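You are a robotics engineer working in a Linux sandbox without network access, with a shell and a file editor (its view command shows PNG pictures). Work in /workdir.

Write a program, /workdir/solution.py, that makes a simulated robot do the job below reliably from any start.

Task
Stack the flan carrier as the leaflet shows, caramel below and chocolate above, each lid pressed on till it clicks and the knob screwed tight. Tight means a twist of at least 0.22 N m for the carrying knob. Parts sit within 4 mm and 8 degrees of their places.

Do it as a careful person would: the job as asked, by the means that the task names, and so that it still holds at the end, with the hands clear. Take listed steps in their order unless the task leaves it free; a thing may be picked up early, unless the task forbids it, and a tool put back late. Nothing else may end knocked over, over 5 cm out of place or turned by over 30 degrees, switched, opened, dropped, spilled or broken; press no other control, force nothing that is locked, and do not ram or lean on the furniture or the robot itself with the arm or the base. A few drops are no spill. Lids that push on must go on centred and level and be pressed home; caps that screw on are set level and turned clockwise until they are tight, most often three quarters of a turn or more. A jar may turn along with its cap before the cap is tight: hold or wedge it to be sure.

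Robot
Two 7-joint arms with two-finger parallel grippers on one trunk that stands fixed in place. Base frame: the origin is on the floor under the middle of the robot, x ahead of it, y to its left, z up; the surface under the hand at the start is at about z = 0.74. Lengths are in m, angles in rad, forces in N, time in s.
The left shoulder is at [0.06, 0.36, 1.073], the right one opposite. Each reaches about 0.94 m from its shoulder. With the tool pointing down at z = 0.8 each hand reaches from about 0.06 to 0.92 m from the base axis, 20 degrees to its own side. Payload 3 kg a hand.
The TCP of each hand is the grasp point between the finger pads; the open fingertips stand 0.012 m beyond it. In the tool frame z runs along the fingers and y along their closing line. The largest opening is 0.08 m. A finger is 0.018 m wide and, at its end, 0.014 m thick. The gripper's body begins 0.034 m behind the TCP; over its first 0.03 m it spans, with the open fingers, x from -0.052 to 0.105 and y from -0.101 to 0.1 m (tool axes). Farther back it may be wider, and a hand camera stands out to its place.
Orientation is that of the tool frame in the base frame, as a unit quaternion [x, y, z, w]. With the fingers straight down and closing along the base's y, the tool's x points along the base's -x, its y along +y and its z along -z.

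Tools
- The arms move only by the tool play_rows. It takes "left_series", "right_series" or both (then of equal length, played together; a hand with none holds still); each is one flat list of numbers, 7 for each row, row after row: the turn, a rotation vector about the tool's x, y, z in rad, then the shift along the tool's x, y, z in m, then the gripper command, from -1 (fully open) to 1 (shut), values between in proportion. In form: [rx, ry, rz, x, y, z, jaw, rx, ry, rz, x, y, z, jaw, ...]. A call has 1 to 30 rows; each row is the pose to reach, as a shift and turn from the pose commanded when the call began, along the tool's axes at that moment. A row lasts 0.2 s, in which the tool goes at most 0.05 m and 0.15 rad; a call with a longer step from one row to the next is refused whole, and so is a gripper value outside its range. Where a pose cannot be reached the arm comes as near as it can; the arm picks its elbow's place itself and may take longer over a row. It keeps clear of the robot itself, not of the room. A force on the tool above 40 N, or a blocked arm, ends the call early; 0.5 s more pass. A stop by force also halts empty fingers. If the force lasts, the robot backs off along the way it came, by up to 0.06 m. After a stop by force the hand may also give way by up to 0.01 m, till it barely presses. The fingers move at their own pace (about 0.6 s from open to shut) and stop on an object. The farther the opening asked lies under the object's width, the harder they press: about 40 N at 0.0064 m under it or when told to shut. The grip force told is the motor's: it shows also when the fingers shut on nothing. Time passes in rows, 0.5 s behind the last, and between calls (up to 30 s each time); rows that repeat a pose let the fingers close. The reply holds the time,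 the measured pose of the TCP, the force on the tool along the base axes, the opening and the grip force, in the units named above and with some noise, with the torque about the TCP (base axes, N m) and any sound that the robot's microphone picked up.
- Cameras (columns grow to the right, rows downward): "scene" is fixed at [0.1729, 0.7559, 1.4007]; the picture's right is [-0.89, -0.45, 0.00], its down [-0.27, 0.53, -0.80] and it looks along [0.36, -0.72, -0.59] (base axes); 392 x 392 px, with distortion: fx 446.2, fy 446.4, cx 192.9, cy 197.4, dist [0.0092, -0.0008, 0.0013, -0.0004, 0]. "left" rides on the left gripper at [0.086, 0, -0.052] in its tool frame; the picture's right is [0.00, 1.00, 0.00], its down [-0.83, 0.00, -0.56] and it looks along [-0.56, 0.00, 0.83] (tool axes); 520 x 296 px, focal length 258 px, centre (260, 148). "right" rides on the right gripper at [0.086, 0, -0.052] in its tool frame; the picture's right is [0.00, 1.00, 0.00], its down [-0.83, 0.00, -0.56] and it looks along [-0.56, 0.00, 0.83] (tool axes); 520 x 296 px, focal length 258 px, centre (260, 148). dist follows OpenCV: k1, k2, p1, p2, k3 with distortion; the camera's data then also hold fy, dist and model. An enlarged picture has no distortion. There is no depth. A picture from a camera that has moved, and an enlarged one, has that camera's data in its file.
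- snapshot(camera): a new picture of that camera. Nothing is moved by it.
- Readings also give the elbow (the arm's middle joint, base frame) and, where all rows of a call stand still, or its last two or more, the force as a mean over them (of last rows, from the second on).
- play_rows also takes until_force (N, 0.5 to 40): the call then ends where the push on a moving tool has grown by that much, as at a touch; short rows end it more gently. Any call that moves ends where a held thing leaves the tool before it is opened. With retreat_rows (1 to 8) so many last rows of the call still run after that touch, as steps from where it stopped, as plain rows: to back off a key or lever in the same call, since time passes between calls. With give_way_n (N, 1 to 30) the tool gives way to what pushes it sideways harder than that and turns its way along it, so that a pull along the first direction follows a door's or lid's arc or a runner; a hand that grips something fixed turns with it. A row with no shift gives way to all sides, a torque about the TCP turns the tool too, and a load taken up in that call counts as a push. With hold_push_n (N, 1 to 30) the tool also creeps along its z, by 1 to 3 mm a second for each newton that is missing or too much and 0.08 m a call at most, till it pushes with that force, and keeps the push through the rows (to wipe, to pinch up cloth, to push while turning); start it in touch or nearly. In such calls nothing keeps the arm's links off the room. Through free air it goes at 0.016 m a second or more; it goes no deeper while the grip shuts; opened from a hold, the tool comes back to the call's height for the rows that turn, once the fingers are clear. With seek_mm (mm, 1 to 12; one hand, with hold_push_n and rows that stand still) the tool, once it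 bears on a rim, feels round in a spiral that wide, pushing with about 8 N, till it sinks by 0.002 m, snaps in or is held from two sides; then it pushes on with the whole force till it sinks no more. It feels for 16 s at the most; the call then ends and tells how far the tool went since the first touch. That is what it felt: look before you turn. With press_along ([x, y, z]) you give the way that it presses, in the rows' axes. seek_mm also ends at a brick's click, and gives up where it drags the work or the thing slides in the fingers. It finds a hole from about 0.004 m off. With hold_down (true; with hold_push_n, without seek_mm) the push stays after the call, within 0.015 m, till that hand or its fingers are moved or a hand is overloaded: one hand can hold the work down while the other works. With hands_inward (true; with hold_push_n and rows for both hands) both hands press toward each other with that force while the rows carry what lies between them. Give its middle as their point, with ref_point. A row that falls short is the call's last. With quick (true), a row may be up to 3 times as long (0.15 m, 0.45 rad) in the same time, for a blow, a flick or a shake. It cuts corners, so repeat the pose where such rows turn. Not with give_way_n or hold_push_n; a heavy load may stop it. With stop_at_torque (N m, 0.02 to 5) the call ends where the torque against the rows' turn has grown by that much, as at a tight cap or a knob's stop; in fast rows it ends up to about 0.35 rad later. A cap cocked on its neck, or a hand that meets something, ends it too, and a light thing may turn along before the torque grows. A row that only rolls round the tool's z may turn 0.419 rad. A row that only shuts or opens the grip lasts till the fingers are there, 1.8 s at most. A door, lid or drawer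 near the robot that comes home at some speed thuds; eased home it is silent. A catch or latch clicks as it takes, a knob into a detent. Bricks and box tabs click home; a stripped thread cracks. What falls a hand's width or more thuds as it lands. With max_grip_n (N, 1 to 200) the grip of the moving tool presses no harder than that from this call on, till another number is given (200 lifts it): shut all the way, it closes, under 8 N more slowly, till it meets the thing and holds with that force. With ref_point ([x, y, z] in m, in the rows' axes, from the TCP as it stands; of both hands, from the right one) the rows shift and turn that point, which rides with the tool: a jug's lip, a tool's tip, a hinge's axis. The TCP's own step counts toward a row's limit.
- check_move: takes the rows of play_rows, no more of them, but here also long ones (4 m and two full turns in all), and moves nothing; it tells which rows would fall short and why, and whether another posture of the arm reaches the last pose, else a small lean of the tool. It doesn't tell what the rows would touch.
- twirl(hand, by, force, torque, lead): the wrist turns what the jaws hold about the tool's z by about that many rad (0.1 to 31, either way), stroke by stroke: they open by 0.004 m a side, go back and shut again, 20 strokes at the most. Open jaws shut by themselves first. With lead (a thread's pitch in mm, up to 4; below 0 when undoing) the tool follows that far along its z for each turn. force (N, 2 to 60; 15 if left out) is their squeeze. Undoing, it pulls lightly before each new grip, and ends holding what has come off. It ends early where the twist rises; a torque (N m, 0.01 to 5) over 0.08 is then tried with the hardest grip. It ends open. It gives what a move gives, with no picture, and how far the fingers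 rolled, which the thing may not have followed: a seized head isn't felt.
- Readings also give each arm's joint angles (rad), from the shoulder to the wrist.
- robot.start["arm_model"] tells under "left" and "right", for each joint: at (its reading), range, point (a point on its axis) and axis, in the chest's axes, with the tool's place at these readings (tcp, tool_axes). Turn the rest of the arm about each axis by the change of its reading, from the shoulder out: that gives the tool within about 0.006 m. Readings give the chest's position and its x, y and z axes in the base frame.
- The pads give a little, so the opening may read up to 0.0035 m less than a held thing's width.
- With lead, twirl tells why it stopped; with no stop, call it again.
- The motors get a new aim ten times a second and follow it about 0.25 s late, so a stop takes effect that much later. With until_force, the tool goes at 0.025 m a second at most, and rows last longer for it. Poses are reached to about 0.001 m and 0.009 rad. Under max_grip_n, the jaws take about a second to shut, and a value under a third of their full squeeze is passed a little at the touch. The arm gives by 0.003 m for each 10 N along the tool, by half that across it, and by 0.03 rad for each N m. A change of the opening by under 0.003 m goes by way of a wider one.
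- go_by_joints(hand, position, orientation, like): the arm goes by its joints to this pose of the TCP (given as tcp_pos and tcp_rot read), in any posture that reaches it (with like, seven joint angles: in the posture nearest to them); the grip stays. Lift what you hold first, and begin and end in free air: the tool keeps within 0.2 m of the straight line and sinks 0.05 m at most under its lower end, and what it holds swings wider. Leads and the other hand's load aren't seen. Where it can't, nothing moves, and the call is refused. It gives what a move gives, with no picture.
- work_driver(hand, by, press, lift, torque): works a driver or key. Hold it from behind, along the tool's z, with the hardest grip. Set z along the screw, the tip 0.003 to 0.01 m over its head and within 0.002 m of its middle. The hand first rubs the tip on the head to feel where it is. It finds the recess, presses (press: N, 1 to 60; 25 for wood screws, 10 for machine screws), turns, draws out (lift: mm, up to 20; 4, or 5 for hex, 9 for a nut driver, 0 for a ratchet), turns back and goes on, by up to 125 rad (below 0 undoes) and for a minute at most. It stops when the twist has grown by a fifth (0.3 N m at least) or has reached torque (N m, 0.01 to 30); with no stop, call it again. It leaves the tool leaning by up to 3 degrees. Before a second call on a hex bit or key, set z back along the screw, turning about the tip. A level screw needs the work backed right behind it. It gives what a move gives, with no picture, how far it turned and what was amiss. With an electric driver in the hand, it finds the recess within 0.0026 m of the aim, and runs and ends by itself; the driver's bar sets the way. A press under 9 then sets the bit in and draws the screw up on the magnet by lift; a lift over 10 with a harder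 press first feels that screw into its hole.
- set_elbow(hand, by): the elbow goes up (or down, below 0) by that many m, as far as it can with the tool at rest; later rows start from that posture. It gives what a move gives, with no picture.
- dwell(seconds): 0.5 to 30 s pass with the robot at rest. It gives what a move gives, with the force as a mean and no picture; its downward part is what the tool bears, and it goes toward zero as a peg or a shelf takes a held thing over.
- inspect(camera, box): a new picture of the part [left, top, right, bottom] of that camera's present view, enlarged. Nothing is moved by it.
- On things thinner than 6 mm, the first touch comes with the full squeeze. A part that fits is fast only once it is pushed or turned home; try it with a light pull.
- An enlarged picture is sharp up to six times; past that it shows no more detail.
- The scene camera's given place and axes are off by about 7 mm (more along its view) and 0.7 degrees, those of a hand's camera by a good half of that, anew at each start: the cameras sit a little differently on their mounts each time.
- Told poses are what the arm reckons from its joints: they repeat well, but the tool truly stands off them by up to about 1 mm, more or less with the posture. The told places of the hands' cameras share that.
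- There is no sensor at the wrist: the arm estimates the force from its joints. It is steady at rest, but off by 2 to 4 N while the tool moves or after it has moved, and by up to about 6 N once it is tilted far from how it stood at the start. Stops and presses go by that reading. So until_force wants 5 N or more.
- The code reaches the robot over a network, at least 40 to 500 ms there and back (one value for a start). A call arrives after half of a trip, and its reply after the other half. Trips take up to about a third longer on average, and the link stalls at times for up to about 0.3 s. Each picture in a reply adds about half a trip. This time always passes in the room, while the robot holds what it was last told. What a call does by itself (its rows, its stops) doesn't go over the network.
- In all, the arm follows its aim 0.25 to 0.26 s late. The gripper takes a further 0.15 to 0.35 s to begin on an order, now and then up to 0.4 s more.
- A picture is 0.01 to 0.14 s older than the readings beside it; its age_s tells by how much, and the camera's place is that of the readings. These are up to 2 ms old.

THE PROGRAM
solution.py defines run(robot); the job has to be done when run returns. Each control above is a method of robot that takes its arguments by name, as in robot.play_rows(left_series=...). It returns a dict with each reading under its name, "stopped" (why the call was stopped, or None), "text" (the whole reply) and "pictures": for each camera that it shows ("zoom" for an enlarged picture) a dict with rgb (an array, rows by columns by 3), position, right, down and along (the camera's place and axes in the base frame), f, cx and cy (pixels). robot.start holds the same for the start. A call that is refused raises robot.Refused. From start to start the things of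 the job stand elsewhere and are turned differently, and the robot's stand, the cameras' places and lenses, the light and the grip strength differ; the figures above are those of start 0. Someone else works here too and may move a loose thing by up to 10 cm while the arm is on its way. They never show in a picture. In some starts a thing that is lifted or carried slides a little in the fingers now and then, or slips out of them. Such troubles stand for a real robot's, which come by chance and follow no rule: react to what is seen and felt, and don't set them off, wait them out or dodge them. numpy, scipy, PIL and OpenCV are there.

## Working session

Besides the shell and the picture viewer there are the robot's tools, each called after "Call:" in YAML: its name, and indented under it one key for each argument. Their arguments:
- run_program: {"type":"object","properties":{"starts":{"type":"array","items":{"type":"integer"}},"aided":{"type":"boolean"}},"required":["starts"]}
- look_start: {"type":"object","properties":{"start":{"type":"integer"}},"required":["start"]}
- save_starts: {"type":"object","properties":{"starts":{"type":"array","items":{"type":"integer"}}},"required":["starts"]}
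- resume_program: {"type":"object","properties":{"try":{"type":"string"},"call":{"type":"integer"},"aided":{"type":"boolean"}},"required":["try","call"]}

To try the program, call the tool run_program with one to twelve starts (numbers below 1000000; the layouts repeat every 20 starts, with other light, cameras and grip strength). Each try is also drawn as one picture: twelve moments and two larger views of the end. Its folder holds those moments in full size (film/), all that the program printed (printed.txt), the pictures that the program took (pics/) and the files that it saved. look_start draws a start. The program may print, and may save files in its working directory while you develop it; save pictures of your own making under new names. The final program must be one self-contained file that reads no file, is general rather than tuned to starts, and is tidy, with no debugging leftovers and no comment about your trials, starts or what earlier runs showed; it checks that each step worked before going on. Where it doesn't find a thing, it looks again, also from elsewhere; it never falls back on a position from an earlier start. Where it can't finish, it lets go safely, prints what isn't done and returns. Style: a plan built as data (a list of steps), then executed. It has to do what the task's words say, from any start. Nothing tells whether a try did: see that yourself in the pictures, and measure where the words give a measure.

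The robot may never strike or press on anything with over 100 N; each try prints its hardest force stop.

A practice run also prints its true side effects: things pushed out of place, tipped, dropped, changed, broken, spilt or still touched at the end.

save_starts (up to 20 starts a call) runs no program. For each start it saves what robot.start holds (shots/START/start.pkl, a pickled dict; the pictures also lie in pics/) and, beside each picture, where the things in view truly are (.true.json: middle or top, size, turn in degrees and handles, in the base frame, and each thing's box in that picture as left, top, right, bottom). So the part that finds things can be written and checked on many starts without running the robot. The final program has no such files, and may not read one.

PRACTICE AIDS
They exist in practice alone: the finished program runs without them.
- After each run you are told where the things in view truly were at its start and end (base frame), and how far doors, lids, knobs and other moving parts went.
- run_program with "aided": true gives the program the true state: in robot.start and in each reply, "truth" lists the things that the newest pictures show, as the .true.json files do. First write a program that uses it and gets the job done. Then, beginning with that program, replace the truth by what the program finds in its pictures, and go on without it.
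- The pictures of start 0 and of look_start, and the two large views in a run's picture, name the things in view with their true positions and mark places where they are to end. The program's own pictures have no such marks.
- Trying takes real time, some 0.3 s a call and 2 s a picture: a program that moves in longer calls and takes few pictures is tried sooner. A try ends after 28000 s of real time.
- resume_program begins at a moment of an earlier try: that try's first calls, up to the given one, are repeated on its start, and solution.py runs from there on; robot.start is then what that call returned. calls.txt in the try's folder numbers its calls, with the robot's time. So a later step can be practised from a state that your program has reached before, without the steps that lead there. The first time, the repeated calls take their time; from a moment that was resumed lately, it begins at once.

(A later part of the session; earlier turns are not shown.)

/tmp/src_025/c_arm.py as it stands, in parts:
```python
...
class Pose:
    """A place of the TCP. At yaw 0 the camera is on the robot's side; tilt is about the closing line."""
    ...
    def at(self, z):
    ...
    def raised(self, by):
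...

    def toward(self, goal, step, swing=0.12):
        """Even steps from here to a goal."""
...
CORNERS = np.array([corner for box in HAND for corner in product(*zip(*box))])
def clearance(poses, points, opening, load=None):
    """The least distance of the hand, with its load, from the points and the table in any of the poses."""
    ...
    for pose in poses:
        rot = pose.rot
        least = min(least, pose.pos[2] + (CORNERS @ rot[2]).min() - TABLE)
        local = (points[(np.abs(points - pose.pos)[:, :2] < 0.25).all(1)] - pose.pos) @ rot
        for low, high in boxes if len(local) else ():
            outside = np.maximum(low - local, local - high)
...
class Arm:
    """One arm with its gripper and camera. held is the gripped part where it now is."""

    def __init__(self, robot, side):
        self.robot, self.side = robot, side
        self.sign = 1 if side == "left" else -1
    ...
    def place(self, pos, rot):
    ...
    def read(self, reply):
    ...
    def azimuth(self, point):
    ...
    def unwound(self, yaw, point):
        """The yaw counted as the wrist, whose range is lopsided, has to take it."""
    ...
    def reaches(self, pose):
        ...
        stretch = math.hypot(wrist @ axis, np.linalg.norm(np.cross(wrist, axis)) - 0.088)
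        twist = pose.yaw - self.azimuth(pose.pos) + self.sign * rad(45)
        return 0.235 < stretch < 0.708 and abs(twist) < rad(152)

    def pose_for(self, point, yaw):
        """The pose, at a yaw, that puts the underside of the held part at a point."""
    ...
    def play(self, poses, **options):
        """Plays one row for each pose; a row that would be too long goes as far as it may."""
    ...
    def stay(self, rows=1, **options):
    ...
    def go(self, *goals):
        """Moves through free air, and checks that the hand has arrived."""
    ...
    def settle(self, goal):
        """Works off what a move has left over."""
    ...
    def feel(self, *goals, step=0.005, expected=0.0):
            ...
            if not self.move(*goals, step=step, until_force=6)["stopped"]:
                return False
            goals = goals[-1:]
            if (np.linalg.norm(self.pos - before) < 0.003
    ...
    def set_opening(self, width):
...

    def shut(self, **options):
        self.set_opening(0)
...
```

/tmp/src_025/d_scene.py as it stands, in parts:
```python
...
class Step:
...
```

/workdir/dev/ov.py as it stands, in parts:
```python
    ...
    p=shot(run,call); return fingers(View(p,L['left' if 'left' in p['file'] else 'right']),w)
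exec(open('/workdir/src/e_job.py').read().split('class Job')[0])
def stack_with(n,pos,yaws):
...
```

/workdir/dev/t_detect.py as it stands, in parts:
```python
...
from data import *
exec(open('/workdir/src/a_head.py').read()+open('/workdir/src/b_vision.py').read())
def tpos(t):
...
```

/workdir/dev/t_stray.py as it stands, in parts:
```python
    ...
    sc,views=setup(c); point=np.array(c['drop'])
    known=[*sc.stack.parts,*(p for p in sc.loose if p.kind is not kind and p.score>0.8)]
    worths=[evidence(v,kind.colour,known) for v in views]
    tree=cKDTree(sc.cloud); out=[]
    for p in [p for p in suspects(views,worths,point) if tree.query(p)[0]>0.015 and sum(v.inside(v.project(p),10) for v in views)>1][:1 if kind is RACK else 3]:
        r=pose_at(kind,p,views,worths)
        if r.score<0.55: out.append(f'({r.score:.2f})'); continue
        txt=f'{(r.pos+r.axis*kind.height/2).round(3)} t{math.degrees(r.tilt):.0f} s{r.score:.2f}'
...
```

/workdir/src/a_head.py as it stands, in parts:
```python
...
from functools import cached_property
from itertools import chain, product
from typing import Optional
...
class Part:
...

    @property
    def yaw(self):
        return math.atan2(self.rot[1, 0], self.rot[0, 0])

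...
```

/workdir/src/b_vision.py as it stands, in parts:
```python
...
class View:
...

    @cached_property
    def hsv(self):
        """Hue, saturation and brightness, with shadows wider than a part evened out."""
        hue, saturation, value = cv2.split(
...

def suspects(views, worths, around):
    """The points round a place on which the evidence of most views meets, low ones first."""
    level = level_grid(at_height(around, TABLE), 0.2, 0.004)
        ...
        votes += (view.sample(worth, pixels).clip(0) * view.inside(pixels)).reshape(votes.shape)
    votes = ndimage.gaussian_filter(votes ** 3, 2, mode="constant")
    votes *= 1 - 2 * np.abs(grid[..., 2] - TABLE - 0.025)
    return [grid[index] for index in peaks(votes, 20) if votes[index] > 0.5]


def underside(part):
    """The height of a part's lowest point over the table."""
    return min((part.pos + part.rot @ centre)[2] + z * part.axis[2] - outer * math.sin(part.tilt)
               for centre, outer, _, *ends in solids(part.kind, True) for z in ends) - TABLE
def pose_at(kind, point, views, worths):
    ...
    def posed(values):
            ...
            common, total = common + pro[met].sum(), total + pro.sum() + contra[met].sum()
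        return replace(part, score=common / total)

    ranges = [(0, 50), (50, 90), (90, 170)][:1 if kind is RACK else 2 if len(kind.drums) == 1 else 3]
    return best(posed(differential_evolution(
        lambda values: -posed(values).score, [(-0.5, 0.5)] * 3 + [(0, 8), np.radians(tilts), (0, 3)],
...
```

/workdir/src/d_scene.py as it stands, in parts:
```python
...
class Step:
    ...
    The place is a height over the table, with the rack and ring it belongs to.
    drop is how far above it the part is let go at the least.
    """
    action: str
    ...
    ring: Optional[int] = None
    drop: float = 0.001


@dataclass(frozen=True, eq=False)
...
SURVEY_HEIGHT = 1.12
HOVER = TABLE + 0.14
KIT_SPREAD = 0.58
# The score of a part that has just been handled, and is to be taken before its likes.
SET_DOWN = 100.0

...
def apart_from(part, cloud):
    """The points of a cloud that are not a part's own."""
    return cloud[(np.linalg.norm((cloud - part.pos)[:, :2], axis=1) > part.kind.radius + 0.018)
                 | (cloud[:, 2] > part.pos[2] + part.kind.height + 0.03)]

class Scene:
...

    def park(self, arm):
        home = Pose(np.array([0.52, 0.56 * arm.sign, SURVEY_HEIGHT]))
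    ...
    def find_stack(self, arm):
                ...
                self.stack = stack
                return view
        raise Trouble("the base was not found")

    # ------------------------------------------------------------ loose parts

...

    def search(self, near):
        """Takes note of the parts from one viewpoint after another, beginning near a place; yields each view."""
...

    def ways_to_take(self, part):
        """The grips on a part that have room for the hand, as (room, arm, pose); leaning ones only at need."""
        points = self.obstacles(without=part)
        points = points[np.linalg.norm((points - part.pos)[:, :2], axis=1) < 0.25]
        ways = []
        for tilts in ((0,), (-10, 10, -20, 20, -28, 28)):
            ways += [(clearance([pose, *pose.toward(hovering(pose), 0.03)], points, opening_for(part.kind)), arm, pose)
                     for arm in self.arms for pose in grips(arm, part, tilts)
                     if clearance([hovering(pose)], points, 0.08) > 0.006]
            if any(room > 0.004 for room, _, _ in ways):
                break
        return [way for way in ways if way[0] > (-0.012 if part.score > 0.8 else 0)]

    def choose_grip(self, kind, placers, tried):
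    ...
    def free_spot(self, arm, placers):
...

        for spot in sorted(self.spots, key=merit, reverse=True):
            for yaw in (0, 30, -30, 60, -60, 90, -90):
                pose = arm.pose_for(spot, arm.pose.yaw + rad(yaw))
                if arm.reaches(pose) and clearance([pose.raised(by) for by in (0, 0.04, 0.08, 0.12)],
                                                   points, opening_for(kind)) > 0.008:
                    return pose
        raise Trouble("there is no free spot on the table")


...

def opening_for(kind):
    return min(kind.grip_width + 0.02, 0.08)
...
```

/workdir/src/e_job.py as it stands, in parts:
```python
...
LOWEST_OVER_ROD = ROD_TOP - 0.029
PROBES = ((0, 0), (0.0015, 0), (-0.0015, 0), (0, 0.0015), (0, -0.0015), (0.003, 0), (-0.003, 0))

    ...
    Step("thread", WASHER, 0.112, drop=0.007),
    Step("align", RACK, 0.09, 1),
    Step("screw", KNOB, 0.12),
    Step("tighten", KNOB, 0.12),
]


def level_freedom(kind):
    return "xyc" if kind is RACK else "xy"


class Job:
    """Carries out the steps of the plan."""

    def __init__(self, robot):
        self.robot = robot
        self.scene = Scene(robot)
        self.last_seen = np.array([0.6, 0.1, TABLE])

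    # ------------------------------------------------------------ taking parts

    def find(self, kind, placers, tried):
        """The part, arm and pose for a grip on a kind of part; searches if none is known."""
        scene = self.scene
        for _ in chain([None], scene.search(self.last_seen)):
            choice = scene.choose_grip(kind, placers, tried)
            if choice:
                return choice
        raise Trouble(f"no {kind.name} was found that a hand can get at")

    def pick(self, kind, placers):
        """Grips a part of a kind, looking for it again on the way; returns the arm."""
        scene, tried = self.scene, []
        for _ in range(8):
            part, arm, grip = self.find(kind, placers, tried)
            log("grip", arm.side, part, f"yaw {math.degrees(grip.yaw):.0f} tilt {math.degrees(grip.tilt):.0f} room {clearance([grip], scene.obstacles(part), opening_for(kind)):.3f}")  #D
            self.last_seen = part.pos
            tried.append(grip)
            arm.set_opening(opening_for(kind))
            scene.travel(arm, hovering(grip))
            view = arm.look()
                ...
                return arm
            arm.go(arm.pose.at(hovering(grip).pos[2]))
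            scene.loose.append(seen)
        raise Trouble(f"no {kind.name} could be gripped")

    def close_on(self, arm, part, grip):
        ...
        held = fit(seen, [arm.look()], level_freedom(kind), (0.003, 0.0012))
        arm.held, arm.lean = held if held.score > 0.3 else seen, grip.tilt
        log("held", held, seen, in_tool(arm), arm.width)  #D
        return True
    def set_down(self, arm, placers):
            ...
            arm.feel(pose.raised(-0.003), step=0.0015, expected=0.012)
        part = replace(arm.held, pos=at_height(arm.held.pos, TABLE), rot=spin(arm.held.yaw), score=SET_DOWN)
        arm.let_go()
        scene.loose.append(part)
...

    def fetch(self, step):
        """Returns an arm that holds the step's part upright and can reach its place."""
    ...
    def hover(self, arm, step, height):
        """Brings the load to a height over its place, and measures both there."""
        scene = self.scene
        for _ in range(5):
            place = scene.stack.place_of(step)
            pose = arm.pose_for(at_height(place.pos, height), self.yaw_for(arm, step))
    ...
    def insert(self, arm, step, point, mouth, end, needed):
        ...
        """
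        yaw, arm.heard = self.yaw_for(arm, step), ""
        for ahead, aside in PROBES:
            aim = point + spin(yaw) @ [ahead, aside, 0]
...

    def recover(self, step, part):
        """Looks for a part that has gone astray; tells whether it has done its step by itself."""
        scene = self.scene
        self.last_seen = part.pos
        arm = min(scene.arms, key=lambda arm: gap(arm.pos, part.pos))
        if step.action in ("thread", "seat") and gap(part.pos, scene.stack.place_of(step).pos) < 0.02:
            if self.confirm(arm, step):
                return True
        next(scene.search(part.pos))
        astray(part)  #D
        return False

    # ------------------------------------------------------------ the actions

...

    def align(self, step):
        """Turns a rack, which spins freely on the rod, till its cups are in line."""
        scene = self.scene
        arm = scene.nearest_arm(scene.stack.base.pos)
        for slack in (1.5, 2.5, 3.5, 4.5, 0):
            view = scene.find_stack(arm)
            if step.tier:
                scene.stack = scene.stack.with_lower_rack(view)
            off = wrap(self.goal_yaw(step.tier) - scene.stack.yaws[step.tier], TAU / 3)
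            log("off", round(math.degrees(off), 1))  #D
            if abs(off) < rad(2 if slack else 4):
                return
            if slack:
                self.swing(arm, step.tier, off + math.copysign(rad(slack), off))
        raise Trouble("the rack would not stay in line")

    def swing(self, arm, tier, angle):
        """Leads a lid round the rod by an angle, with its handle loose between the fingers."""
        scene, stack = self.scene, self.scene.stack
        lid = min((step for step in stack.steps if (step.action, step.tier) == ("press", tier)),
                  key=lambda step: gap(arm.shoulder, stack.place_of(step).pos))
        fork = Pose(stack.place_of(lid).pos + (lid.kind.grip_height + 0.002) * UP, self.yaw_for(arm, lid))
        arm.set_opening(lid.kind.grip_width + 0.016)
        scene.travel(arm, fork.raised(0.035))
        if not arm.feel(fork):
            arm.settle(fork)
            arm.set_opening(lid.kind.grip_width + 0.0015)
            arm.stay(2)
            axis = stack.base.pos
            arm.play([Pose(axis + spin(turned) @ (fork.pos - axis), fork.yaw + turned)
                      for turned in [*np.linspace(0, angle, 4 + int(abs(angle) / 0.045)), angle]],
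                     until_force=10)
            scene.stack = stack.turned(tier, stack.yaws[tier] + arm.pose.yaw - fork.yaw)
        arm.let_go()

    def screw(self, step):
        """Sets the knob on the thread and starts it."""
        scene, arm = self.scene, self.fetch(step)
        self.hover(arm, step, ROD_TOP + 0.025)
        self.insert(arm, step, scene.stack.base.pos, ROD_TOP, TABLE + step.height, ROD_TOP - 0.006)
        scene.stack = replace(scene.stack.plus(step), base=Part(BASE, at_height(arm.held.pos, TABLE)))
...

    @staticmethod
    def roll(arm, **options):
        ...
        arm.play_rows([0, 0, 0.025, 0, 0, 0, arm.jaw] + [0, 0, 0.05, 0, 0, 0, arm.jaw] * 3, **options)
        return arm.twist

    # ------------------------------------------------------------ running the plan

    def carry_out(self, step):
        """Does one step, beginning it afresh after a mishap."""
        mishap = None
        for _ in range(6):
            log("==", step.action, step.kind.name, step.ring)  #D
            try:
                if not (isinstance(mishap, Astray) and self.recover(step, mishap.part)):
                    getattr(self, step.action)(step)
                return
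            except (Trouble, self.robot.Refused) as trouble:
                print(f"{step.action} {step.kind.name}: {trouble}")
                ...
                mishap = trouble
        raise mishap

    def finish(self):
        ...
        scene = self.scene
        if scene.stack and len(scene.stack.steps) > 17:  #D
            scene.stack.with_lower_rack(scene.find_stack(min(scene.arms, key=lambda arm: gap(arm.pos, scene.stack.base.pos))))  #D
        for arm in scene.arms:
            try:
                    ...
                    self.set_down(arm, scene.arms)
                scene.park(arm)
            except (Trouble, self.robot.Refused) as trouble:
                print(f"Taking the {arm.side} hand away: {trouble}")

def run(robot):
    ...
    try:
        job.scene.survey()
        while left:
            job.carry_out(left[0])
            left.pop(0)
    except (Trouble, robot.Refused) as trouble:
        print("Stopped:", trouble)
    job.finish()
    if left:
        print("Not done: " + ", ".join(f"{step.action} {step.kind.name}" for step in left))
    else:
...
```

```bash
cd /workdir; cat > dev/ed.py <<'E'
def edit(path, pairs):
    s=open('/workdir/'+path).read()
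    for a,b in pairs:
        assert s.count(a)==1,(path,a[:70],s.count(a))
        s=s.replace(a,b)
    open('/workdir/'+path,'w').write(s)
def between(path,a,b,new):
    s=open('/workdir/'+path).read(); assert s.count(a)==1,(a,s.count(a)); i=s.index(a); j=s.index(b,i) if b else len(s)
    open('/workdir/'+path,'w').write(s[:i]+new+s[j:])
E
python - <<'E'
import sys; sys.path.insert(0,'dev')
from ed import *
edit('src/b_vision.py',[
('''def suspects(views, worths, around):
    """The points round a place on which the evidence of most views meets, low ones first."""''',
'''def suspects(kind, around, views, worths):
    """The points round a place on which the evidence of most views meets, low ones first."""'''),
('''    votes = ndimage.gaussian_filter(votes ** 3, 2, mode="constant")
    votes *= 1 - 2 * np.abs(grid[..., 2] - TABLE - 0.025)
    return [grid[index] for index in peaks(votes, 20) if votes[index] > 0.5]
''','''    votes = ndimage.gaussian_filter(votes ** 3, max(2, kind.height / 0.016), mode="constant")
    votes *= 1 - 2 * np.abs(grid[..., 2] - TABLE - 0.025)
    return [grid[index] for index in peaks(votes, 20)
            if votes[index] > 0.2 and sum(view.inside(view.project(grid[index]), 10) for view in views) > 1]
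'''),
('''        return replace(part, score=common / total)
''','''        return replace(part, score=common / total + 0.02 * part.toppled)
'''),
('''    ranges = [(0, 50), (50, 90), (90, 170)][:1 if kind is RACK else 2 if len(kind.drums) == 1 else 3]
''','''    ranges = [(0, 49), (51, 90), (90, 160)][:1 if kind is RACK else 2 if len(kind.drums) == 1 else 3]
'''),
('''    return min((part.pos + part.rot @ centre)[2]''','''    return min((part.pos + part.rot @ centre)[2]'''),
])

edit('src/c_arm.py',[
('''    def toward(self, goal, step, swing=0.12):''','''    def backed(self, by):
        return replace(self, pos=self.pos - by * self.rot[:, 2])

    def swung(self, centre, angle):
        return Pose(centre + spin(angle) @ (self.pos - centre), self.yaw + angle, self.tilt)

    @property
    def lowest(self):
        """The height of the hand's lowest corner over the table, leaving out the fingers."""
        return self.pos[2] + (CORNERS @ self.rot[2]).min() - TABLE

    def toward(self, goal, step, swing=0.12):'''),
('''        rot = pose.rot
        least = min(least, pose.pos[2] + (CORNERS @ rot[2]).min() - TABLE)
        local = (points[(np.abs(points - pose.pos)[:, :2] < 0.25).all(1)] - pose.pos) @ rot
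''','''        least = min(least, pose.lowest)
        local = (points[(np.abs(points - pose.pos)[:, :2] < 0.3).all(1)] - pose.pos) @ pose.rot
'''),
('''    @property
    def rot(self):
        return spin(self.yaw)''','''    @cached_property
    def rot(self):
        return spin(self.yaw)'''),
('''        twist = pose.yaw - self.azimuth(pose.pos) + self.sign * rad(45)
        return 0.235 < stretch < 0.708 and abs(twist) < rad(152)
''','''        azimuth = self.azimuth(pose.pos)
        twist = pose.yaw - azimuth + self.sign * rad(45)
        return 0.235 < stretch < 0.708 and abs(twist) < rad(152) and axis @ heading(azimuth) > -0.48
'''),
('''    """One arm with its gripper and camera. held is the gripped part where it now is."""''',
'''    """One arm with its gripper and camera.

    held is the gripped part where it now is, lean the tilt of the hand that makes it upright.
    """'''),
('''    def shut(self, **options):''','''    def dwell(self, seconds):
        self.read(self.robot.dwell(seconds=seconds))

    def shut(self, **options):'''),
])

edit('src/d_scene.py',[
('''    drop is how far above it the part is let go at the least.
''','''    drop is how far above it the part is let go at the least. The job goes on after a
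    failed step only if that is not vital.
'''),
('''    drop: float = 0.001
''','''    drop: float = 0.001
    vital: bool = True
'''),
('''HOVER = TABLE + 0.14
''','''HOVER = TABLE + 0.14
# The tilts between which a hand can set a part down.
LEANS = (rad(-28), rad(65))
'''),
('''    return cloud[(np.linalg.norm((cloud - part.pos)[:, :2], axis=1) > part.kind.radius + 0.018)
                 | (cloud[:, 2] > part.pos[2] + part.kind.height + 0.03)]''',
'''    return cloud[(np.linalg.norm((cloud - part.middle)[:, :2], axis=1) > part.kind.radius + 0.018)
                 | (cloud[:, 2] > part.pos[2] + part.kind.height + 0.03)]'''),
('''    def park(self, arm):''','''    def nearest_hand(self, point):
        return min(self.arms, key=lambda arm: gap(arm.pos, point))

    def park(self, arm):'''),
('''        points = points[np.linalg.norm((points - part.pos)[:, :2], axis=1) < 0.25]
        ways = []
        for tilts in ((0,), (-10, 10, -20, 20, -28, 28)):
            ways += [(clearance([pose, *pose.toward(hovering(pose), 0.03)], points, opening_for(part.kind)), arm, pose)
                     for arm in self.arms for pose in grips(arm, part, tilts)
                     if clearance([hovering(pose)], points, 0.08) > 0.006]
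            if any(room > 0.004 for room, _, _ in ways):
                break
        return [way for way in ways if way[0] > (-0.012 if part.score > 0.8 else 0)]
''','''        points = points[np.linalg.norm((points - part.pos)[:, :2], axis=1) < 0.25]
        ways = []
        for tilts in ((0,), (-10, 10, -20, 20, -28, 28)):
            ways += [(clearance([pose, *pose.toward(hovering(pose), 0.03)], points, opening_for(part)), arm, pose)
                     for arm in self.arms for pose in grips(arm, part, tilts)
                     if pose.lowest > 0.004 and clearance([hovering(pose)], points, 0.08) > 0.006]
            if part.tilt < rad(20) and any(room > 0.004 for room, _, _ in ways):
                break
        return [way for way in ways if way[0] > (-0.012 if part.score > 0.8 else 0)]
'''),
('''        for spot in sorted(self.spots, key=merit, reverse=True):
            for yaw in (0, 30, -30, 60, -60, 90, -90):
                pose = arm.pose_for(spot, arm.pose.yaw + rad(yaw))
                if arm.reaches(pose) and clearance([pose.raised(by) for by in (0, 0.04, 0.08, 0.12)],
                                                   points, opening_for(kind)) > 0.008:
                    return pose
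''','''        for spot in sorted(self.spots, key=merit, reverse=True):
            for angle in sorted(range(-180, 181, 30), key=abs):
                pose = arm.pose_for(spot, arm.pose.yaw + rad(angle))
                pose = pose.raised(max(0, 0.009 - pose.lowest))
                if arm.reaches(pose) and clearance([pose.raised(by) for by in (0, 0.04, 0.08, 0.12)],
                                                   points, arm.width + 0.02) > 0.008:
                    return pose
'''),
])
between('src/d_scene.py','    def search(self, near):','    def ways_to_take(','''    def orbit(self, point):
        """Yields views of a place on the table from one side after another."""
        arm = self.nearest_arm(point)
        for angle in (0, -70, -140, 70, 140):
            yaw = arm.azimuth(point) + arm.sign * rad(angle)
            pose = Pose(at_height(point, 1.04) - 0.06 * heading(yaw), yaw)
            if arm.reaches(pose) and clearance([pose], self.obstacles(), 0.08) > 0.03:
                self.travel(arm, pose)
                yield arm.look()

    def search(self, kind, point):
        """Takes note of the parts round a place. Returns one of a kind that does not stand on the table, if any."""
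        if gap(point, self.stack.base.pos) < 0.3:
            self.find_stack(self.nearest_arm(self.stack.base.pos))
        views = list(self.orbit(point))
        known = [*self.stack.parts, *(part for part in self.loose if part.score > 0.8)]
        worths = [evidence(view, kind.colour, known) for view in views]
        spots = [spot for spot in suspects(kind, point, views, worths)
                 if not (np.linalg.norm(self.cloud - spot, axis=1) < 0.015).any()]
        parts = (pose_at(kind, spot, views, worths) for spot in spots[:3])
        parts = (part if part.toppled else fit(part, views, "zab" + level_freedom(kind), others=known)
                 for part in parts if part.score > 0.6)
        stray = next((part for part in parts if part.score > 0.5 and underside(part) > -0.005
                      and (part.tilt > rad(6) or underside(part) > 0.004)), None)
        log("search", len(views), point, np.array(spots[:3]), stray, stray and round(math.degrees(stray.tilt)))  #D
        if stray:
            self.loose = [part for part in self.loose if part in known or gap(part.pos, stray.middle) > 0.04]
        for view in views:
            self.notice(view, [stray] if stray else [])
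        return stray

''')
between('src/d_scene.py','def opening_for(kind):',None,'''def level_freedom(kind):
    return "xyc" if kind is RACK else "xy"


def opening_for(part):
    return min(part.grip_width + 0.02, 0.08)


def grips(arm, part, tilts):
    """The poses, at some tilts in degrees, in which an arm can grip a part.

    The fingers close level and across the part's axis, and stay clear of its rim and the table.
    """
    point, (x, y, _) = part.grip_point, part.axis
    yaws = [arm.azimuth(point) + rad(angle) for angle in range(-180, 181, 30 if any(tilts) else 15)]
    if part.tilt > rad(20):
        yaws = [arm.unwound(math.atan2(y, x) + side, point) for side in (0, math.pi)]
    poses = []
    for tilt, yaw in product(tilts, yaws):
        pose = Pose(point, yaw, rad(tilt))
        rim = 0 if part.toppled else np.abs(part.axis @ pose.rot) @ [0.009, 0.03, 0]
        poses.append(pose.at(max(point[2] + rim, TABLE + np.abs(pose.rot[2]) @ [0.009, 0, 0.0138])))
    return [pose for pose in poses if arm.reaches(pose) and arm.reaches(hovering(pose))]


def righting_lean(part, grip):
    """The tilt to which a hand has to go for a part, so gripped, to be upright."""
    return grip.tilt - math.atan2(part.axis @ heading(grip.yaw), part.axis[2])
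''')

edit('src/e_job.py',[
('''    Step("align", RACK, 0.09, 1),
    Step("screw", KNOB, 0.12),
    Step("tighten", KNOB, 0.12),
]


def level_freedom(kind):
    return "xyc" if kind is RACK else "xy"
''','''    Step("align", RACK, 0.09, 1),
    Step("align", RACK, 0.028, 0, vital=False),
    Step("align", RACK, 0.09, 1),
    Step("start", KNOB, 0.127),
    Step("screw", KNOB, 0.127),
    Step("tighten", KNOB, 0.12),
    Step("inspect", KNOB, 0.12),
]
'''),
('''PROBES = ''','''SEARCH_GRID = [np.array([x, y, TABLE]) for x in (0.42, 0.68) for y in (-0.25, 0.0, 0.25, 0.5)]
PROBES = '''),
('''        self.last_seen = np.array([0.6, 0.1, TABLE])
''','''        self.last_seen = self.scene.centre
        self.screwed = 0.0
'''),
('''        scene = self.scene
        for _ in chain([None], scene.search(self.last_seen)):
            choice = scene.choose_grip(kind, placers, tried)
            if choice:
                return choice
        raise Trouble(f"no {kind.name} was found that a hand can get at")
''','''        places = [self.last_seen, *sorted(SEARCH_GRID, key=lambda point: gap(point, self.last_seen))]
        while True:
            choice = self.scene.choose_grip(kind, placers, tried)
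            if choice:
                return choice
            if not places:
                raise Trouble(f"no {kind.name} was found that a hand can get at")
            self.retrieve(kind, places.pop(0))
'''),
("scene.obstacles(part), opening_for(kind)):.3f}","scene.obstacles(part), opening_for(part)):.3f}"),
("            arm.set_opening(opening_for(kind))\n","            arm.set_opening(opening_for(part))\n"),
('''            arm.go(arm.pose.at(hovering(grip).pos[2]))
            scene.loose.append(seen)
''','''            arm.go(arm.pose.at(hovering(grip).pos[2]))
            scene.loose.append(replace(seen, score=0.5))
            self.retrieve(kind, seen.pos)
'''),
('''        arm.held, arm.lean = held if held.score > 0.3 else seen, grip.tilt
''','''        arm.held, arm.lean, arm.heard = held if held.score > 0.3 else seen, grip.tilt, ""
'''),
('''    def fetch(self, step):''','''    def retrieve(self, kind, point):
        """Searches round a place; a part that has toppled or landed on something is stood on a free spot."""
        scene = self.scene
        part = scene.search(kind, point)
        ways = scene.ways_to_take(part) if part else []
        if not ways:
            return

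        def cost(way):
            room, _, grip = way
            lean = righting_lean(part, grip)
            return abs(lean - np.clip(lean, *LEANS)) + 0.3 * abs(lean) - 100 * min(room, 0.007)

        _, arm, grip = min(ways, key=cost)
        log("rescue", arm.side, grip.pos, np.degrees([grip.yaw, grip.tilt, righting_lean(part, grip)]).round(), round(_, 4))  #D
        arm.set_opening(opening_for(part))
        scene.travel(arm, hovering(grip))
        arm.feel(hovering(grip).raised(-0.01), grip)
        arm.shut()
        log("rescue grip", arm.pos, arm.width)  #D
        if abs(arm.width - part.grip_width) > 0.006:
            arm.let_go(0.02)
            arm.go(arm.pose.at(hovering(grip).pos[2]))
            raise Trouble(f"the fallen {kind.name} could not be gripped")
        arm.held, arm.lean = part, float(np.clip(righting_lean(part, grip), *LEANS))
        outward = at_height(part.middle - scene.stack.base.pos, 0)
        under = BASE.radius + kind.radius + 0.005 - np.linalg.norm(outward)
        if under > 0 and underside(part) < 0.012 and scene.stack.top_tier is not None:
            arm.feel(replace(grip, pos=arm.pos + outward / np.linalg.norm(outward) * under + 0.003 * UP))
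        self.set_down(arm, scene.arms)

    def fetch(self, step):'''),
('''        part = replace(arm.held, pos=at_height(arm.held.pos, TABLE), rot=spin(arm.held.yaw), score=SET_DOWN)
''','''        part = Part(arm.held.kind, at_height(arm.held.middle, TABLE), spin(arm.held.yaw), SET_DOWN)
'''),
('''        """Brings the load to a height over its place, and measures both there."""
        scene = self.scene
        for _ in range(5):
''','''        """Brings the load to a height over its place and measures both there; lets a spinning rack come to rest."""
        scene = self.scene
        for attempt in range(6):
'''),
('''                return view
        raise Trouble("the base could not be measured")''','''                return view
            if attempt:
                arm.dwell(5 * attempt)
        raise Trouble("the place could not be measured")'''),
('''        yaw, arm.heard = self.yaw_for(arm, step), ""
''','''        yaw = self.yaw_for(arm, step)
'''),
])
between('src/e_job.py','    def recover(self, step, part):','    # ------------------------------------------------------------ the actions','''    def recover(self, step, part):
        """Looks for a part that has gone astray; tells whether it has done its step by itself."""
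        arm = self.scene.nearest_hand(part.pos)
        self.last_seen = part.pos
        astray(part)  #D
        if (part.kind is step.kind and gap(part.pos, self.scene.stack.base.pos) < BASE.radius + 0.02
                and (step.action != "press" or arm.clicked) and self.confirm(arm, step)):
            return True
        self.retrieve(part.kind, part.pos)
        return False

''')
between('src/e_job.py','    def align(self, step):','    @staticmethod','''    def align(self, step):
        """Turns a rack, which spins freely on the rod, till its cups are in line."""
        scene = self.scene
        lead = self.lead_by_lid if step.tier == scene.stack.top_tier else self.push_from_side
        for slack in (1.5, 2.5, 3.5, 4.5, 0):
            self.measure_racks()
            off = wrap(self.goal_yaw(step.tier) - scene.stack.yaws[step.tier], TAU / 3)
            log("off", round(math.degrees(off), 1))  #D
            if abs(off) < rad(2 if slack else 4):
                return
            if slack:
                lead(step.tier, off + math.copysign(rad(slack), off))
        raise Trouble("the rack would not stay in line")

    def measure_racks(self):
        scene = self.scene
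        view = scene.find_stack(scene.nearest_arm(scene.stack.base.pos))
        if scene.stack.top_tier:
            scene.stack = scene.stack.with_lower_rack(view)
        return view

    def swing(self, arm, tier, start, angle):
        """Takes the fingers round the rod by an angle, and a rack with them."""
        stack = self.scene.stack
        angles = np.linspace(0, angle, 4 + int(abs(angle) / 0.045))
        arm.play([start.swung(stack.base.pos, turned) for turned in (*angles, angle)], until_force=10)
        self.scene.stack = stack.turned(tier, stack.yaws[tier] + arm.pose.yaw - start.yaw)

    def lead_by_lid(self, tier, angle):
        """Turns the top rack with the handle of a lid loose between the fingers."""
        scene, stack = self.scene, self.scene.stack
        arm = scene.nearest_arm(stack.base.pos)
        lid = min((step for step in stack.steps if (step.action, step.tier) == ("press", tier)),
                  key=lambda step: gap(arm.shoulder, stack.place_of(step).pos))
        fork = Pose(stack.place_of(lid).grip_point + 0.002 * UP, self.yaw_for(arm, lid))
        arm.set_opening(lid.kind.grip_width + 0.016)
        scene.travel(arm, fork.raised(0.035))
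        if not arm.feel(fork):
            arm.settle(fork)
            arm.set_opening(lid.kind.grip_width + 0.0015)
            arm.stay(2)
            self.swing(arm, tier, fork, angle)
        arm.let_go()

    def push_from_side(self, tier, angle):
        """Turns the covered rack with shut fingers that lean into the gap between two lids."""
        scene, centre = self.scene, self.scene.stack.base.pos
        angle += math.copysign(rad(4), angle)
        others = np.concatenate([scene.cloud, *map(surface, scene.loose)])
        ways = []
        for arm, ring in product(scene.arms, range(3)):
            inward = scene.stack.yaws[tier] + ring * TAU / 3
            point = centre + 0.052 * UP - 0.057 * heading(inward)
            start = Pose(point, arm.unwound(inward, point), rad(-38))
            poses = [start.swung(centre, share * angle).backed(by) for share in (0, 0.5, 1) for by in (0, 0.04)]
            if all(map(arm.reaches, poses)) and clearance(poses, others, 0) > 0.008:
                ways.append((arm, start))
        if not ways:
            raise Trouble("no hand can get at the lower rack")
        arm, start = min(ways, key=lambda way: gap(way[0].shoulder, way[1].pos))
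        arm.set_opening(0)
        scene.travel(arm, start.backed(0.04))
        if not arm.feel(start.backed(0.012)):
            arm.settle(start.backed(0.012))
            if not arm.feel(start, step=0.002):
                self.swing(arm, tier, start, angle)
        log("pushed", arm.pos, arm.force)  #D
        arm.go(arm.pose.backed(0.04))
        arm.let_go(0.08)

    def start(self, step):
        """Sets the knob on the thread."""
        scene, arm = self.scene, self.fetch(step)
        self.hover(arm, step, ROD_TOP + 0.025)
        self.insert(arm, step, scene.stack.base.pos, ROD_TOP, TABLE + step.height - 0.007, ROD_TOP - 0.006)
        scene.stack = replace(scene.stack.plus(step), base=Part(BASE, at_height(arm.held.pos, TABLE)))
        arm.held = None

    def at_knob(self, step):
        """Returns the arm whose fingers are round the knob on the rod; brings them there if they are not."""
        scene = self.scene
        arm = scene.nearest_hand(scene.stack.base.pos)
        if np.linalg.norm(arm.pos - scene.stack.place_of(step).grip_point) > 0.02:
            scene.find_stack(arm)
            knob = scene.stack.place_of(step)
            grip = Pose(knob.grip_point, self.yaw_for(arm, step))
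            arm.set_opening(opening_for(knob))
            scene.travel(arm, grip.raised(0.03))
            arm.feel(grip)
            arm.settle(grip)
        return arm

    def screw(self, step):
        """Runs the knob down the thread till it meets the washer."""
        arm = self.at_knob(step)
        for _ in range(6):
            reply = arm.read(self.robot.twirl(hand=arm.side, by=float(np.clip(42 - self.screwed, 4, 25)),
                                              force=20, torque=0.3, lead=1.25))
            self.screwed += reply["fingers rolled"]
            log("twirl", self.screwed, reply["stopped"], arm.pos)  #D
            if reply["stopped"] and self.screwed > 30:
                arm.let_go(0.004)
                return
        arm.let_go(0.004)
        raise Trouble("the knob did not come to a stop")

    def tighten(self, step):
        """Turns the knob on till the pads slip on it, pressing down so that the base stays put."""
        arm = self.at_knob(step)
        arm.go(Pose(at_height(arm.pos, TABLE + step.height + KNOB.grip_height), self.yaw_for(arm, step) + 0.4))
        idle = np.mean([self.roll(arm) for _ in range(5)])
        arm.shut(max_grip_n=28)
        arm.feel(arm.pose.raised(-0.005), step=0.001, expected=0.006)
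        push = {"hold_push_n": 8, "hold_down": True}
        arm.stay(5, **push)
        twists = []
        while len(twists) < 9 and sum(twists[-4:]) < 4 * 0.38:
            twists.append(self.roll(arm, **push) - idle)
        log("twists", np.round(twists, 2), round(idle, 2), arm.pos, arm.width)  #D
        arm.let_go(0.02)
        if np.mean(twists[-4:]) < 0.28:
            raise Trouble("the knob did not get tight")

''')
edit('src/e_job.py',[
('''        return arm.twist

''','''        return arm.twist

    def inspect(self, step):
        """Sees that the knob sits on the washer and that the racks have stayed in line."""
        view = self.measure_racks()
        lower, upper = self.scene.stack.yaws
        if abs(wrap(upper - lower, TAU / 3)) > rad(8):
            raise Trouble("the racks are out of line")
        if not self.scene.stack.shows(step, view):
            raise Trouble("the knob is not seen at its place")

'''),
('''        """Does one step, beginning it afresh after a mishap."""
        mishap = None
        for _ in range(6):
''','''        """Does one step, beginning it afresh after a mishap; tells whether it worked."""
        mishap = None
        for _ in range(6 if step.vital else 2):
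'''),
('''                    getattr(self, step.action)(step)
                return
''','''                    getattr(self, step.action)(step)
                return True
'''),
('''        raise mishap
''','''        return False
'''),
('''        if scene.stack and len(scene.stack.steps) > 17:  #D
            scene.stack.with_lower_rack(scene.find_stack(min(scene.arms, key=lambda arm: gap(arm.pos, scene.stack.base.pos))))  #D
''',''),
('''                scene.park(arm)
            except''','''                scene.park(arm)
                arm.let_go(0.08)
            except'''),
('''        job.scene.survey()
        while left:
            job.carry_out(left[0])
            left.pop(0)
    except (Trouble, robot.Refused) as trouble:
        print("Stopped:", trouble)
''','''        job.scene.survey()
        for step in PLAN:
            if job.carry_out(step):
                left.remove(step)
            elif step.vital:
                break
    except (Trouble, robot.Refused) as trouble:
        print("survey:", trouble)
'''),
])
edit('src/a_head.py',[("from itertools import chain, product","from itertools import product")])
edit('dev/t_stray.py',[("if p.kind is not kind and p.score>0.8","if p.score>0.8"),("suspects(views,worths,point)","suspects(kind,point,views,worths)"),("r.score<0.55","r.score<0.6")])
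E
python dev/build.py; export OMP_NUM_THREADS=1; (timeout 560 python dev/t_stray.py 0 2 9 10 12 16 17 22 27 30 35 > /tmp/a2.txt 2>&1 &) ; timeout 560 python dev/t_stray.py 29 36 44 54 56 60 61 71 8 11 15 28 42 45 > /tmp/b2.txt 2>&1; sleep 45; cat /tmp/a2.txt /tmp/b2.txt
```

```text
1844 lines
0 rack [((0.532, 0.071, 0.765), 16)] 18s 
       [0.53  0.084 0.766] t16 low1 e0.94  t15 s0.81
2 yellow lid [((0.593, 0.167, 0.801), 11)] 22s 
       [0.59  0.166 0.8  ] t8 low46 e0.90  t29 s0.86 | (0.50) | (0.55)
9 knob [] 44s 
       [0.797 0.105 0.763] t60 s0.67 | (0.45) | (0.45)
10 long spacer [((0.547, -0.01, 0.749), 90)] 11s 
       [ 0.549 -0.01   0.75 ] t90 s0.85 | [ 0.538 -0.063  0.741] t1 low-19 e0.76  t2 s0.65 | (0.45)
12 red lid [((0.557, 0.156, 0.757), 11)] 23s 
       [0.557 0.157 0.758] t11 low2 e0.97  t7 s0.97 | (0.32) | (0.44)
16 yellow lid [((0.647, -0.028, 0.757), 12)] 9s 
       [ 0.647 -0.024  0.753] t156 s0.95 | (0.14)
17 yellow lid [((0.714, -0.073, 0.756), 9), ((0.647, -0.028, 0.757), 12)] 19s 
       [ 0.648 -0.028  0.757] t14 low-1 e0.89  t7 s0.89 | [ 0.715 -0.073  0.756] t7 low3 e0.86  t8 s0.69 | (0.52)
22 knob [] 41s 
       (0.44) | (0.43) | (0.48)
27 yellow lid [((0.632, 0.178, 0.754), 145)] 17s 
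       [0.63  0.176 0.754] t148 s1.01 | (0.39) | (0.29)
30 knob [] 12s 
       (0.58) | (0.50)
29 rack [((0.63, 0.281, 0.791), 0)] 27s 
       [0.642 0.279 0.79 ] t0 low39 e0.86  t2 s0.76
36 long spacer [((0.7, 0.485, 0.749), 90), ((0.369, -0.109, 0.76), 0)] 8s 
       [ 0.369 -0.11   0.761] t0 low1 e1.00  t1 s0.97 | (0.39) | (0.54)
44 red lid [((0.51, 0.164, 0.797), 0), ((0.503, 0.166, 0.863), 9)] 14s 
       [0.503 0.168 0.863] t12 low106 e0.87  t37 s0.62 | (0.44) | (0.54)
54 knob [] 42s 
       [0.398 0.101 0.755] t81 s0.84 | (0.38) | (0.34)
56 caramel cup [((0.516, 0.227, 0.766), 77)] 2s 
       
60 washer [] 3s 
       [0.565 0.031 0.755] t55 s0.78
61 knob [] 42s 
       [ 0.544 -0.041  0.759] t93 s0.90 | (0.27) | (0.49)
71 red lid [((0.629, 0.071, 0.797), 0), ((0.604, 0.108, 0.878), 37)] 19s 
       [0.602 0.109 0.876] t36 low110 e0.61  t29 s0.91 | (0.48) | (0.51)
8 short spacer [((0.536, -0.063, 0.75), 0)] 5s 
       [ 0.536 -0.062  0.752] t1 low2 e0.96  t2 s0.91 | (0.47) | (0.43)
11 washer [((0.62, 0.077, 0.744), 0)] 2s 
       [0.622 0.077 0.744] t6 low-2 e1.00  t8 s0.91
15 caramel cup [((0.6, 0.038, 0.76), 0), ((0.655, 0.03, 0.771), 3)] 4s 
       [0.601 0.038 0.759] t1 low-1 e1.00  t6 s0.92
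28 long spacer [((0.692, -0.163, 0.76), 0)] 13s 
       [ 0.691 -0.164  0.761] t0 low1 e1.00  t0 s0.98 | (0.37) | (0.37)
42 caramel cup [((0.489, 0.132, 0.778), 22)] 6s 
       [0.488 0.134 0.779] t20 low11 e1.00  t25 s0.99 | (0.48)
45 short spacer [((0.599, -0.048, 0.758), 0)] 6s 
       [ 0.6   -0.049  0.758] t1 low8 e0.98  t0 s0.93 | (0.34) | (0.33)
```

```bash
cd /workdir && wc -l src/*.py solution.py && cat src/a_head.py
```

```text
   157 src/a_head.py
   518 src/b_vision.py
   231 src/c_arm.py
   399 src/d_scene.py
   486 src/e_job.py
  1844 solution.py
  3635 total
"""Stacks the flan carrier: spacers, racks, cups, lids, washer and carrying knob.

The hand cameras survey the table and are calibrated on what they see. Each part is
found again just before it is gripped, measured in the fingers, set on its measured
place under a force guard, and looked at before the next step begins.
"""
import math
from dataclasses import dataclass, field, replace
from functools import cached_property
from itertools import product
from typing import Optional

import cv2
import numpy as np
from scipy import ndimage
from scipy.optimize import differential_evolution, least_squares
from scipy.sparse.csgraph import connected_components
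from scipy.spatial import cKDTree
from scipy.spatial.transform import Rotation

TABLE = 0.74
TAU = 2 * math.pi
UP = np.array([0.0, 0.0, 1.0])
DOWN = np.diag([-1.0, 1.0, -1.0])
rad = math.radians


# ---------------------------------------------------------------- the parts

@dataclass(frozen=True)
class Kind:
    """A part as upright cylinders (radius, bottom, top), with where it is gripped.

    waist is the height of its widest section, by which it is taken when it has toppled.
    """
    name: str
    colour: str
    count: int
    drums: tuple
    radius: float
    height: float
    grip_height: float = 0.0
    grip_width: float = 0.0
    waist: float = 0.0


RING_OFFSET = 0.048
RING = (0.0286, 0.0241, 0.0016, 0.0038)
CUP_DRUMS = ((0.0247, 0.0406, 0.0395),)
LID_DRUMS = ((0.0292, 0.001, 0.0073), (0.0076, 0.009, 0.022))
KNOB_DRUMS = ((0.0115, 0.0005, 0.02), (0.0075, 0.02, 0.04), (0.0175, 0.04, 0.053))

BASE = Kind("base", "steel", 1, ((0.0757, 0.0075, 0.008), (0.0035, 0.008, 0.136)), 0.076, 0.137)
SHORT = Kind("short spacer", "black", 1, ((0.0096, 0.0004, 0.0197),), 0.01, 0.02, 0.018, 0.02, 0.01)
LONG = Kind("long spacer", "black", 1, ((0.0096, 0.0, 0.039),), 0.01, 0.04, 0.036, 0.02, 0.02)
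RACK = Kind("rack", "blue", 2, ((0.0105, 0.0005, 0.0217),), 0.077, 0.022, 0.02, 0.022)
CARAMEL = Kind("caramel cup", "caramel", 3, CUP_DRUMS, 0.027, 0.04, 0.037, 0.054, 0.03)
CHOCOLATE = Kind("chocolate cup", "chocolate", 3, CUP_DRUMS, 0.027, 0.04, 0.037, 0.054, 0.03)
YELLOW = Kind("yellow lid", "yellow", 3, LID_DRUMS, 0.03, 0.023, 0.023, 0.016, 0.004)
RED = Kind("red lid", "red", 3, LID_DRUMS, 0.03, 0.023, 0.023, 0.016, 0.004)
WASHER = Kind("washer", "green", 1, ((0.0132, 0.0, 0.0075),), 0.014, 0.008, 0.0138, 0.028, 0.004)
KNOB = Kind("knob", "black", 1, KNOB_DRUMS, 0.019, 0.054, 0.0495, 0.037, 0.046)
FINGER = Kind("finger", "black", 2, ((0.0105, 0.0, 0.06),), 0.0105, 0.06)
LOOSE = (SHORT, LONG, RACK, CARAMEL, CHOCOLATE, YELLOW, RED, WASHER, KNOB)


@dataclass(eq=False)
class Part:
    """A part's pose: the middle of its underside and its axes, in the base frame."""
    kind: Kind
    pos: np.ndarray
    rot: np.ndarray = field(default_factory=lambda: np.eye(3))
    score: float = 0.0

    @property
    def yaw(self):
        return math.atan2(self.rot[1, 0], self.rot[0, 0])

    @property
    def axis(self):
        return self.rot[:, 2]

    @property
    def tilt(self):
        return math.atan2(math.hypot(*self.axis[:2]), self.axis[2])

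    @property
    def toppled(self):
        return self.tilt > rad(50)

    @property
    def middle(self):
        return self.pos + self.axis * (self.kind.drums[0][1] + self.kind.drums[-1][2]) / 2

    @property
    def grip_point(self):
        return self.pos + self.axis * (self.kind.waist if self.toppled else self.kind.grip_height)

    @property
    def grip_width(self):
        return 2 * self.kind.radius if self.toppled else self.kind.grip_width

    def follow(self, old, new):
        """This part after the frame that it rides on has gone from old to new."""
        change = new.rot @ old.rot.T
        return replace(self, pos=new.pos + change @ (self.pos - old.pos), rot=change @ self.rot)


class Trouble(Exception):
    """An attempt at a step did not work."""


class FellShort(Trouble):
    """A hand did not get where it was sent."""


class Astray(Trouble):
    """A part has left the fingers and is not known to be at its place."""

    def __init__(self, part, why):
        super().__init__(f"the {part.kind.name} {why}")
        self.part = part


def best(parts):
    return max(parts, key=lambda part: part.score)


def turn(vector):
    return Rotation.from_rotvec(vector).as_matrix()


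def spin(yaw):
    return turn([0.0, 0.0, yaw])


def heading(angle):
    return np.array([math.cos(angle), math.sin(angle), 0.0])


def wrap(angle, period=TAU):
    return (angle + period / 2) % period - period / 2


def gap(a, b):
    """Distance of two points seen from above."""
    return math.hypot(a[0] - b[0], a[1] - b[1])


def at_height(point, z):
    return np.array([point[0], point[1], z])


def circle(radius, count):
    angles = np.linspace(0, TAU, count, endpoint=False)
    return radius * np.stack([np.cos(angles), np.sin(angles), 0 * angles], 1)
```

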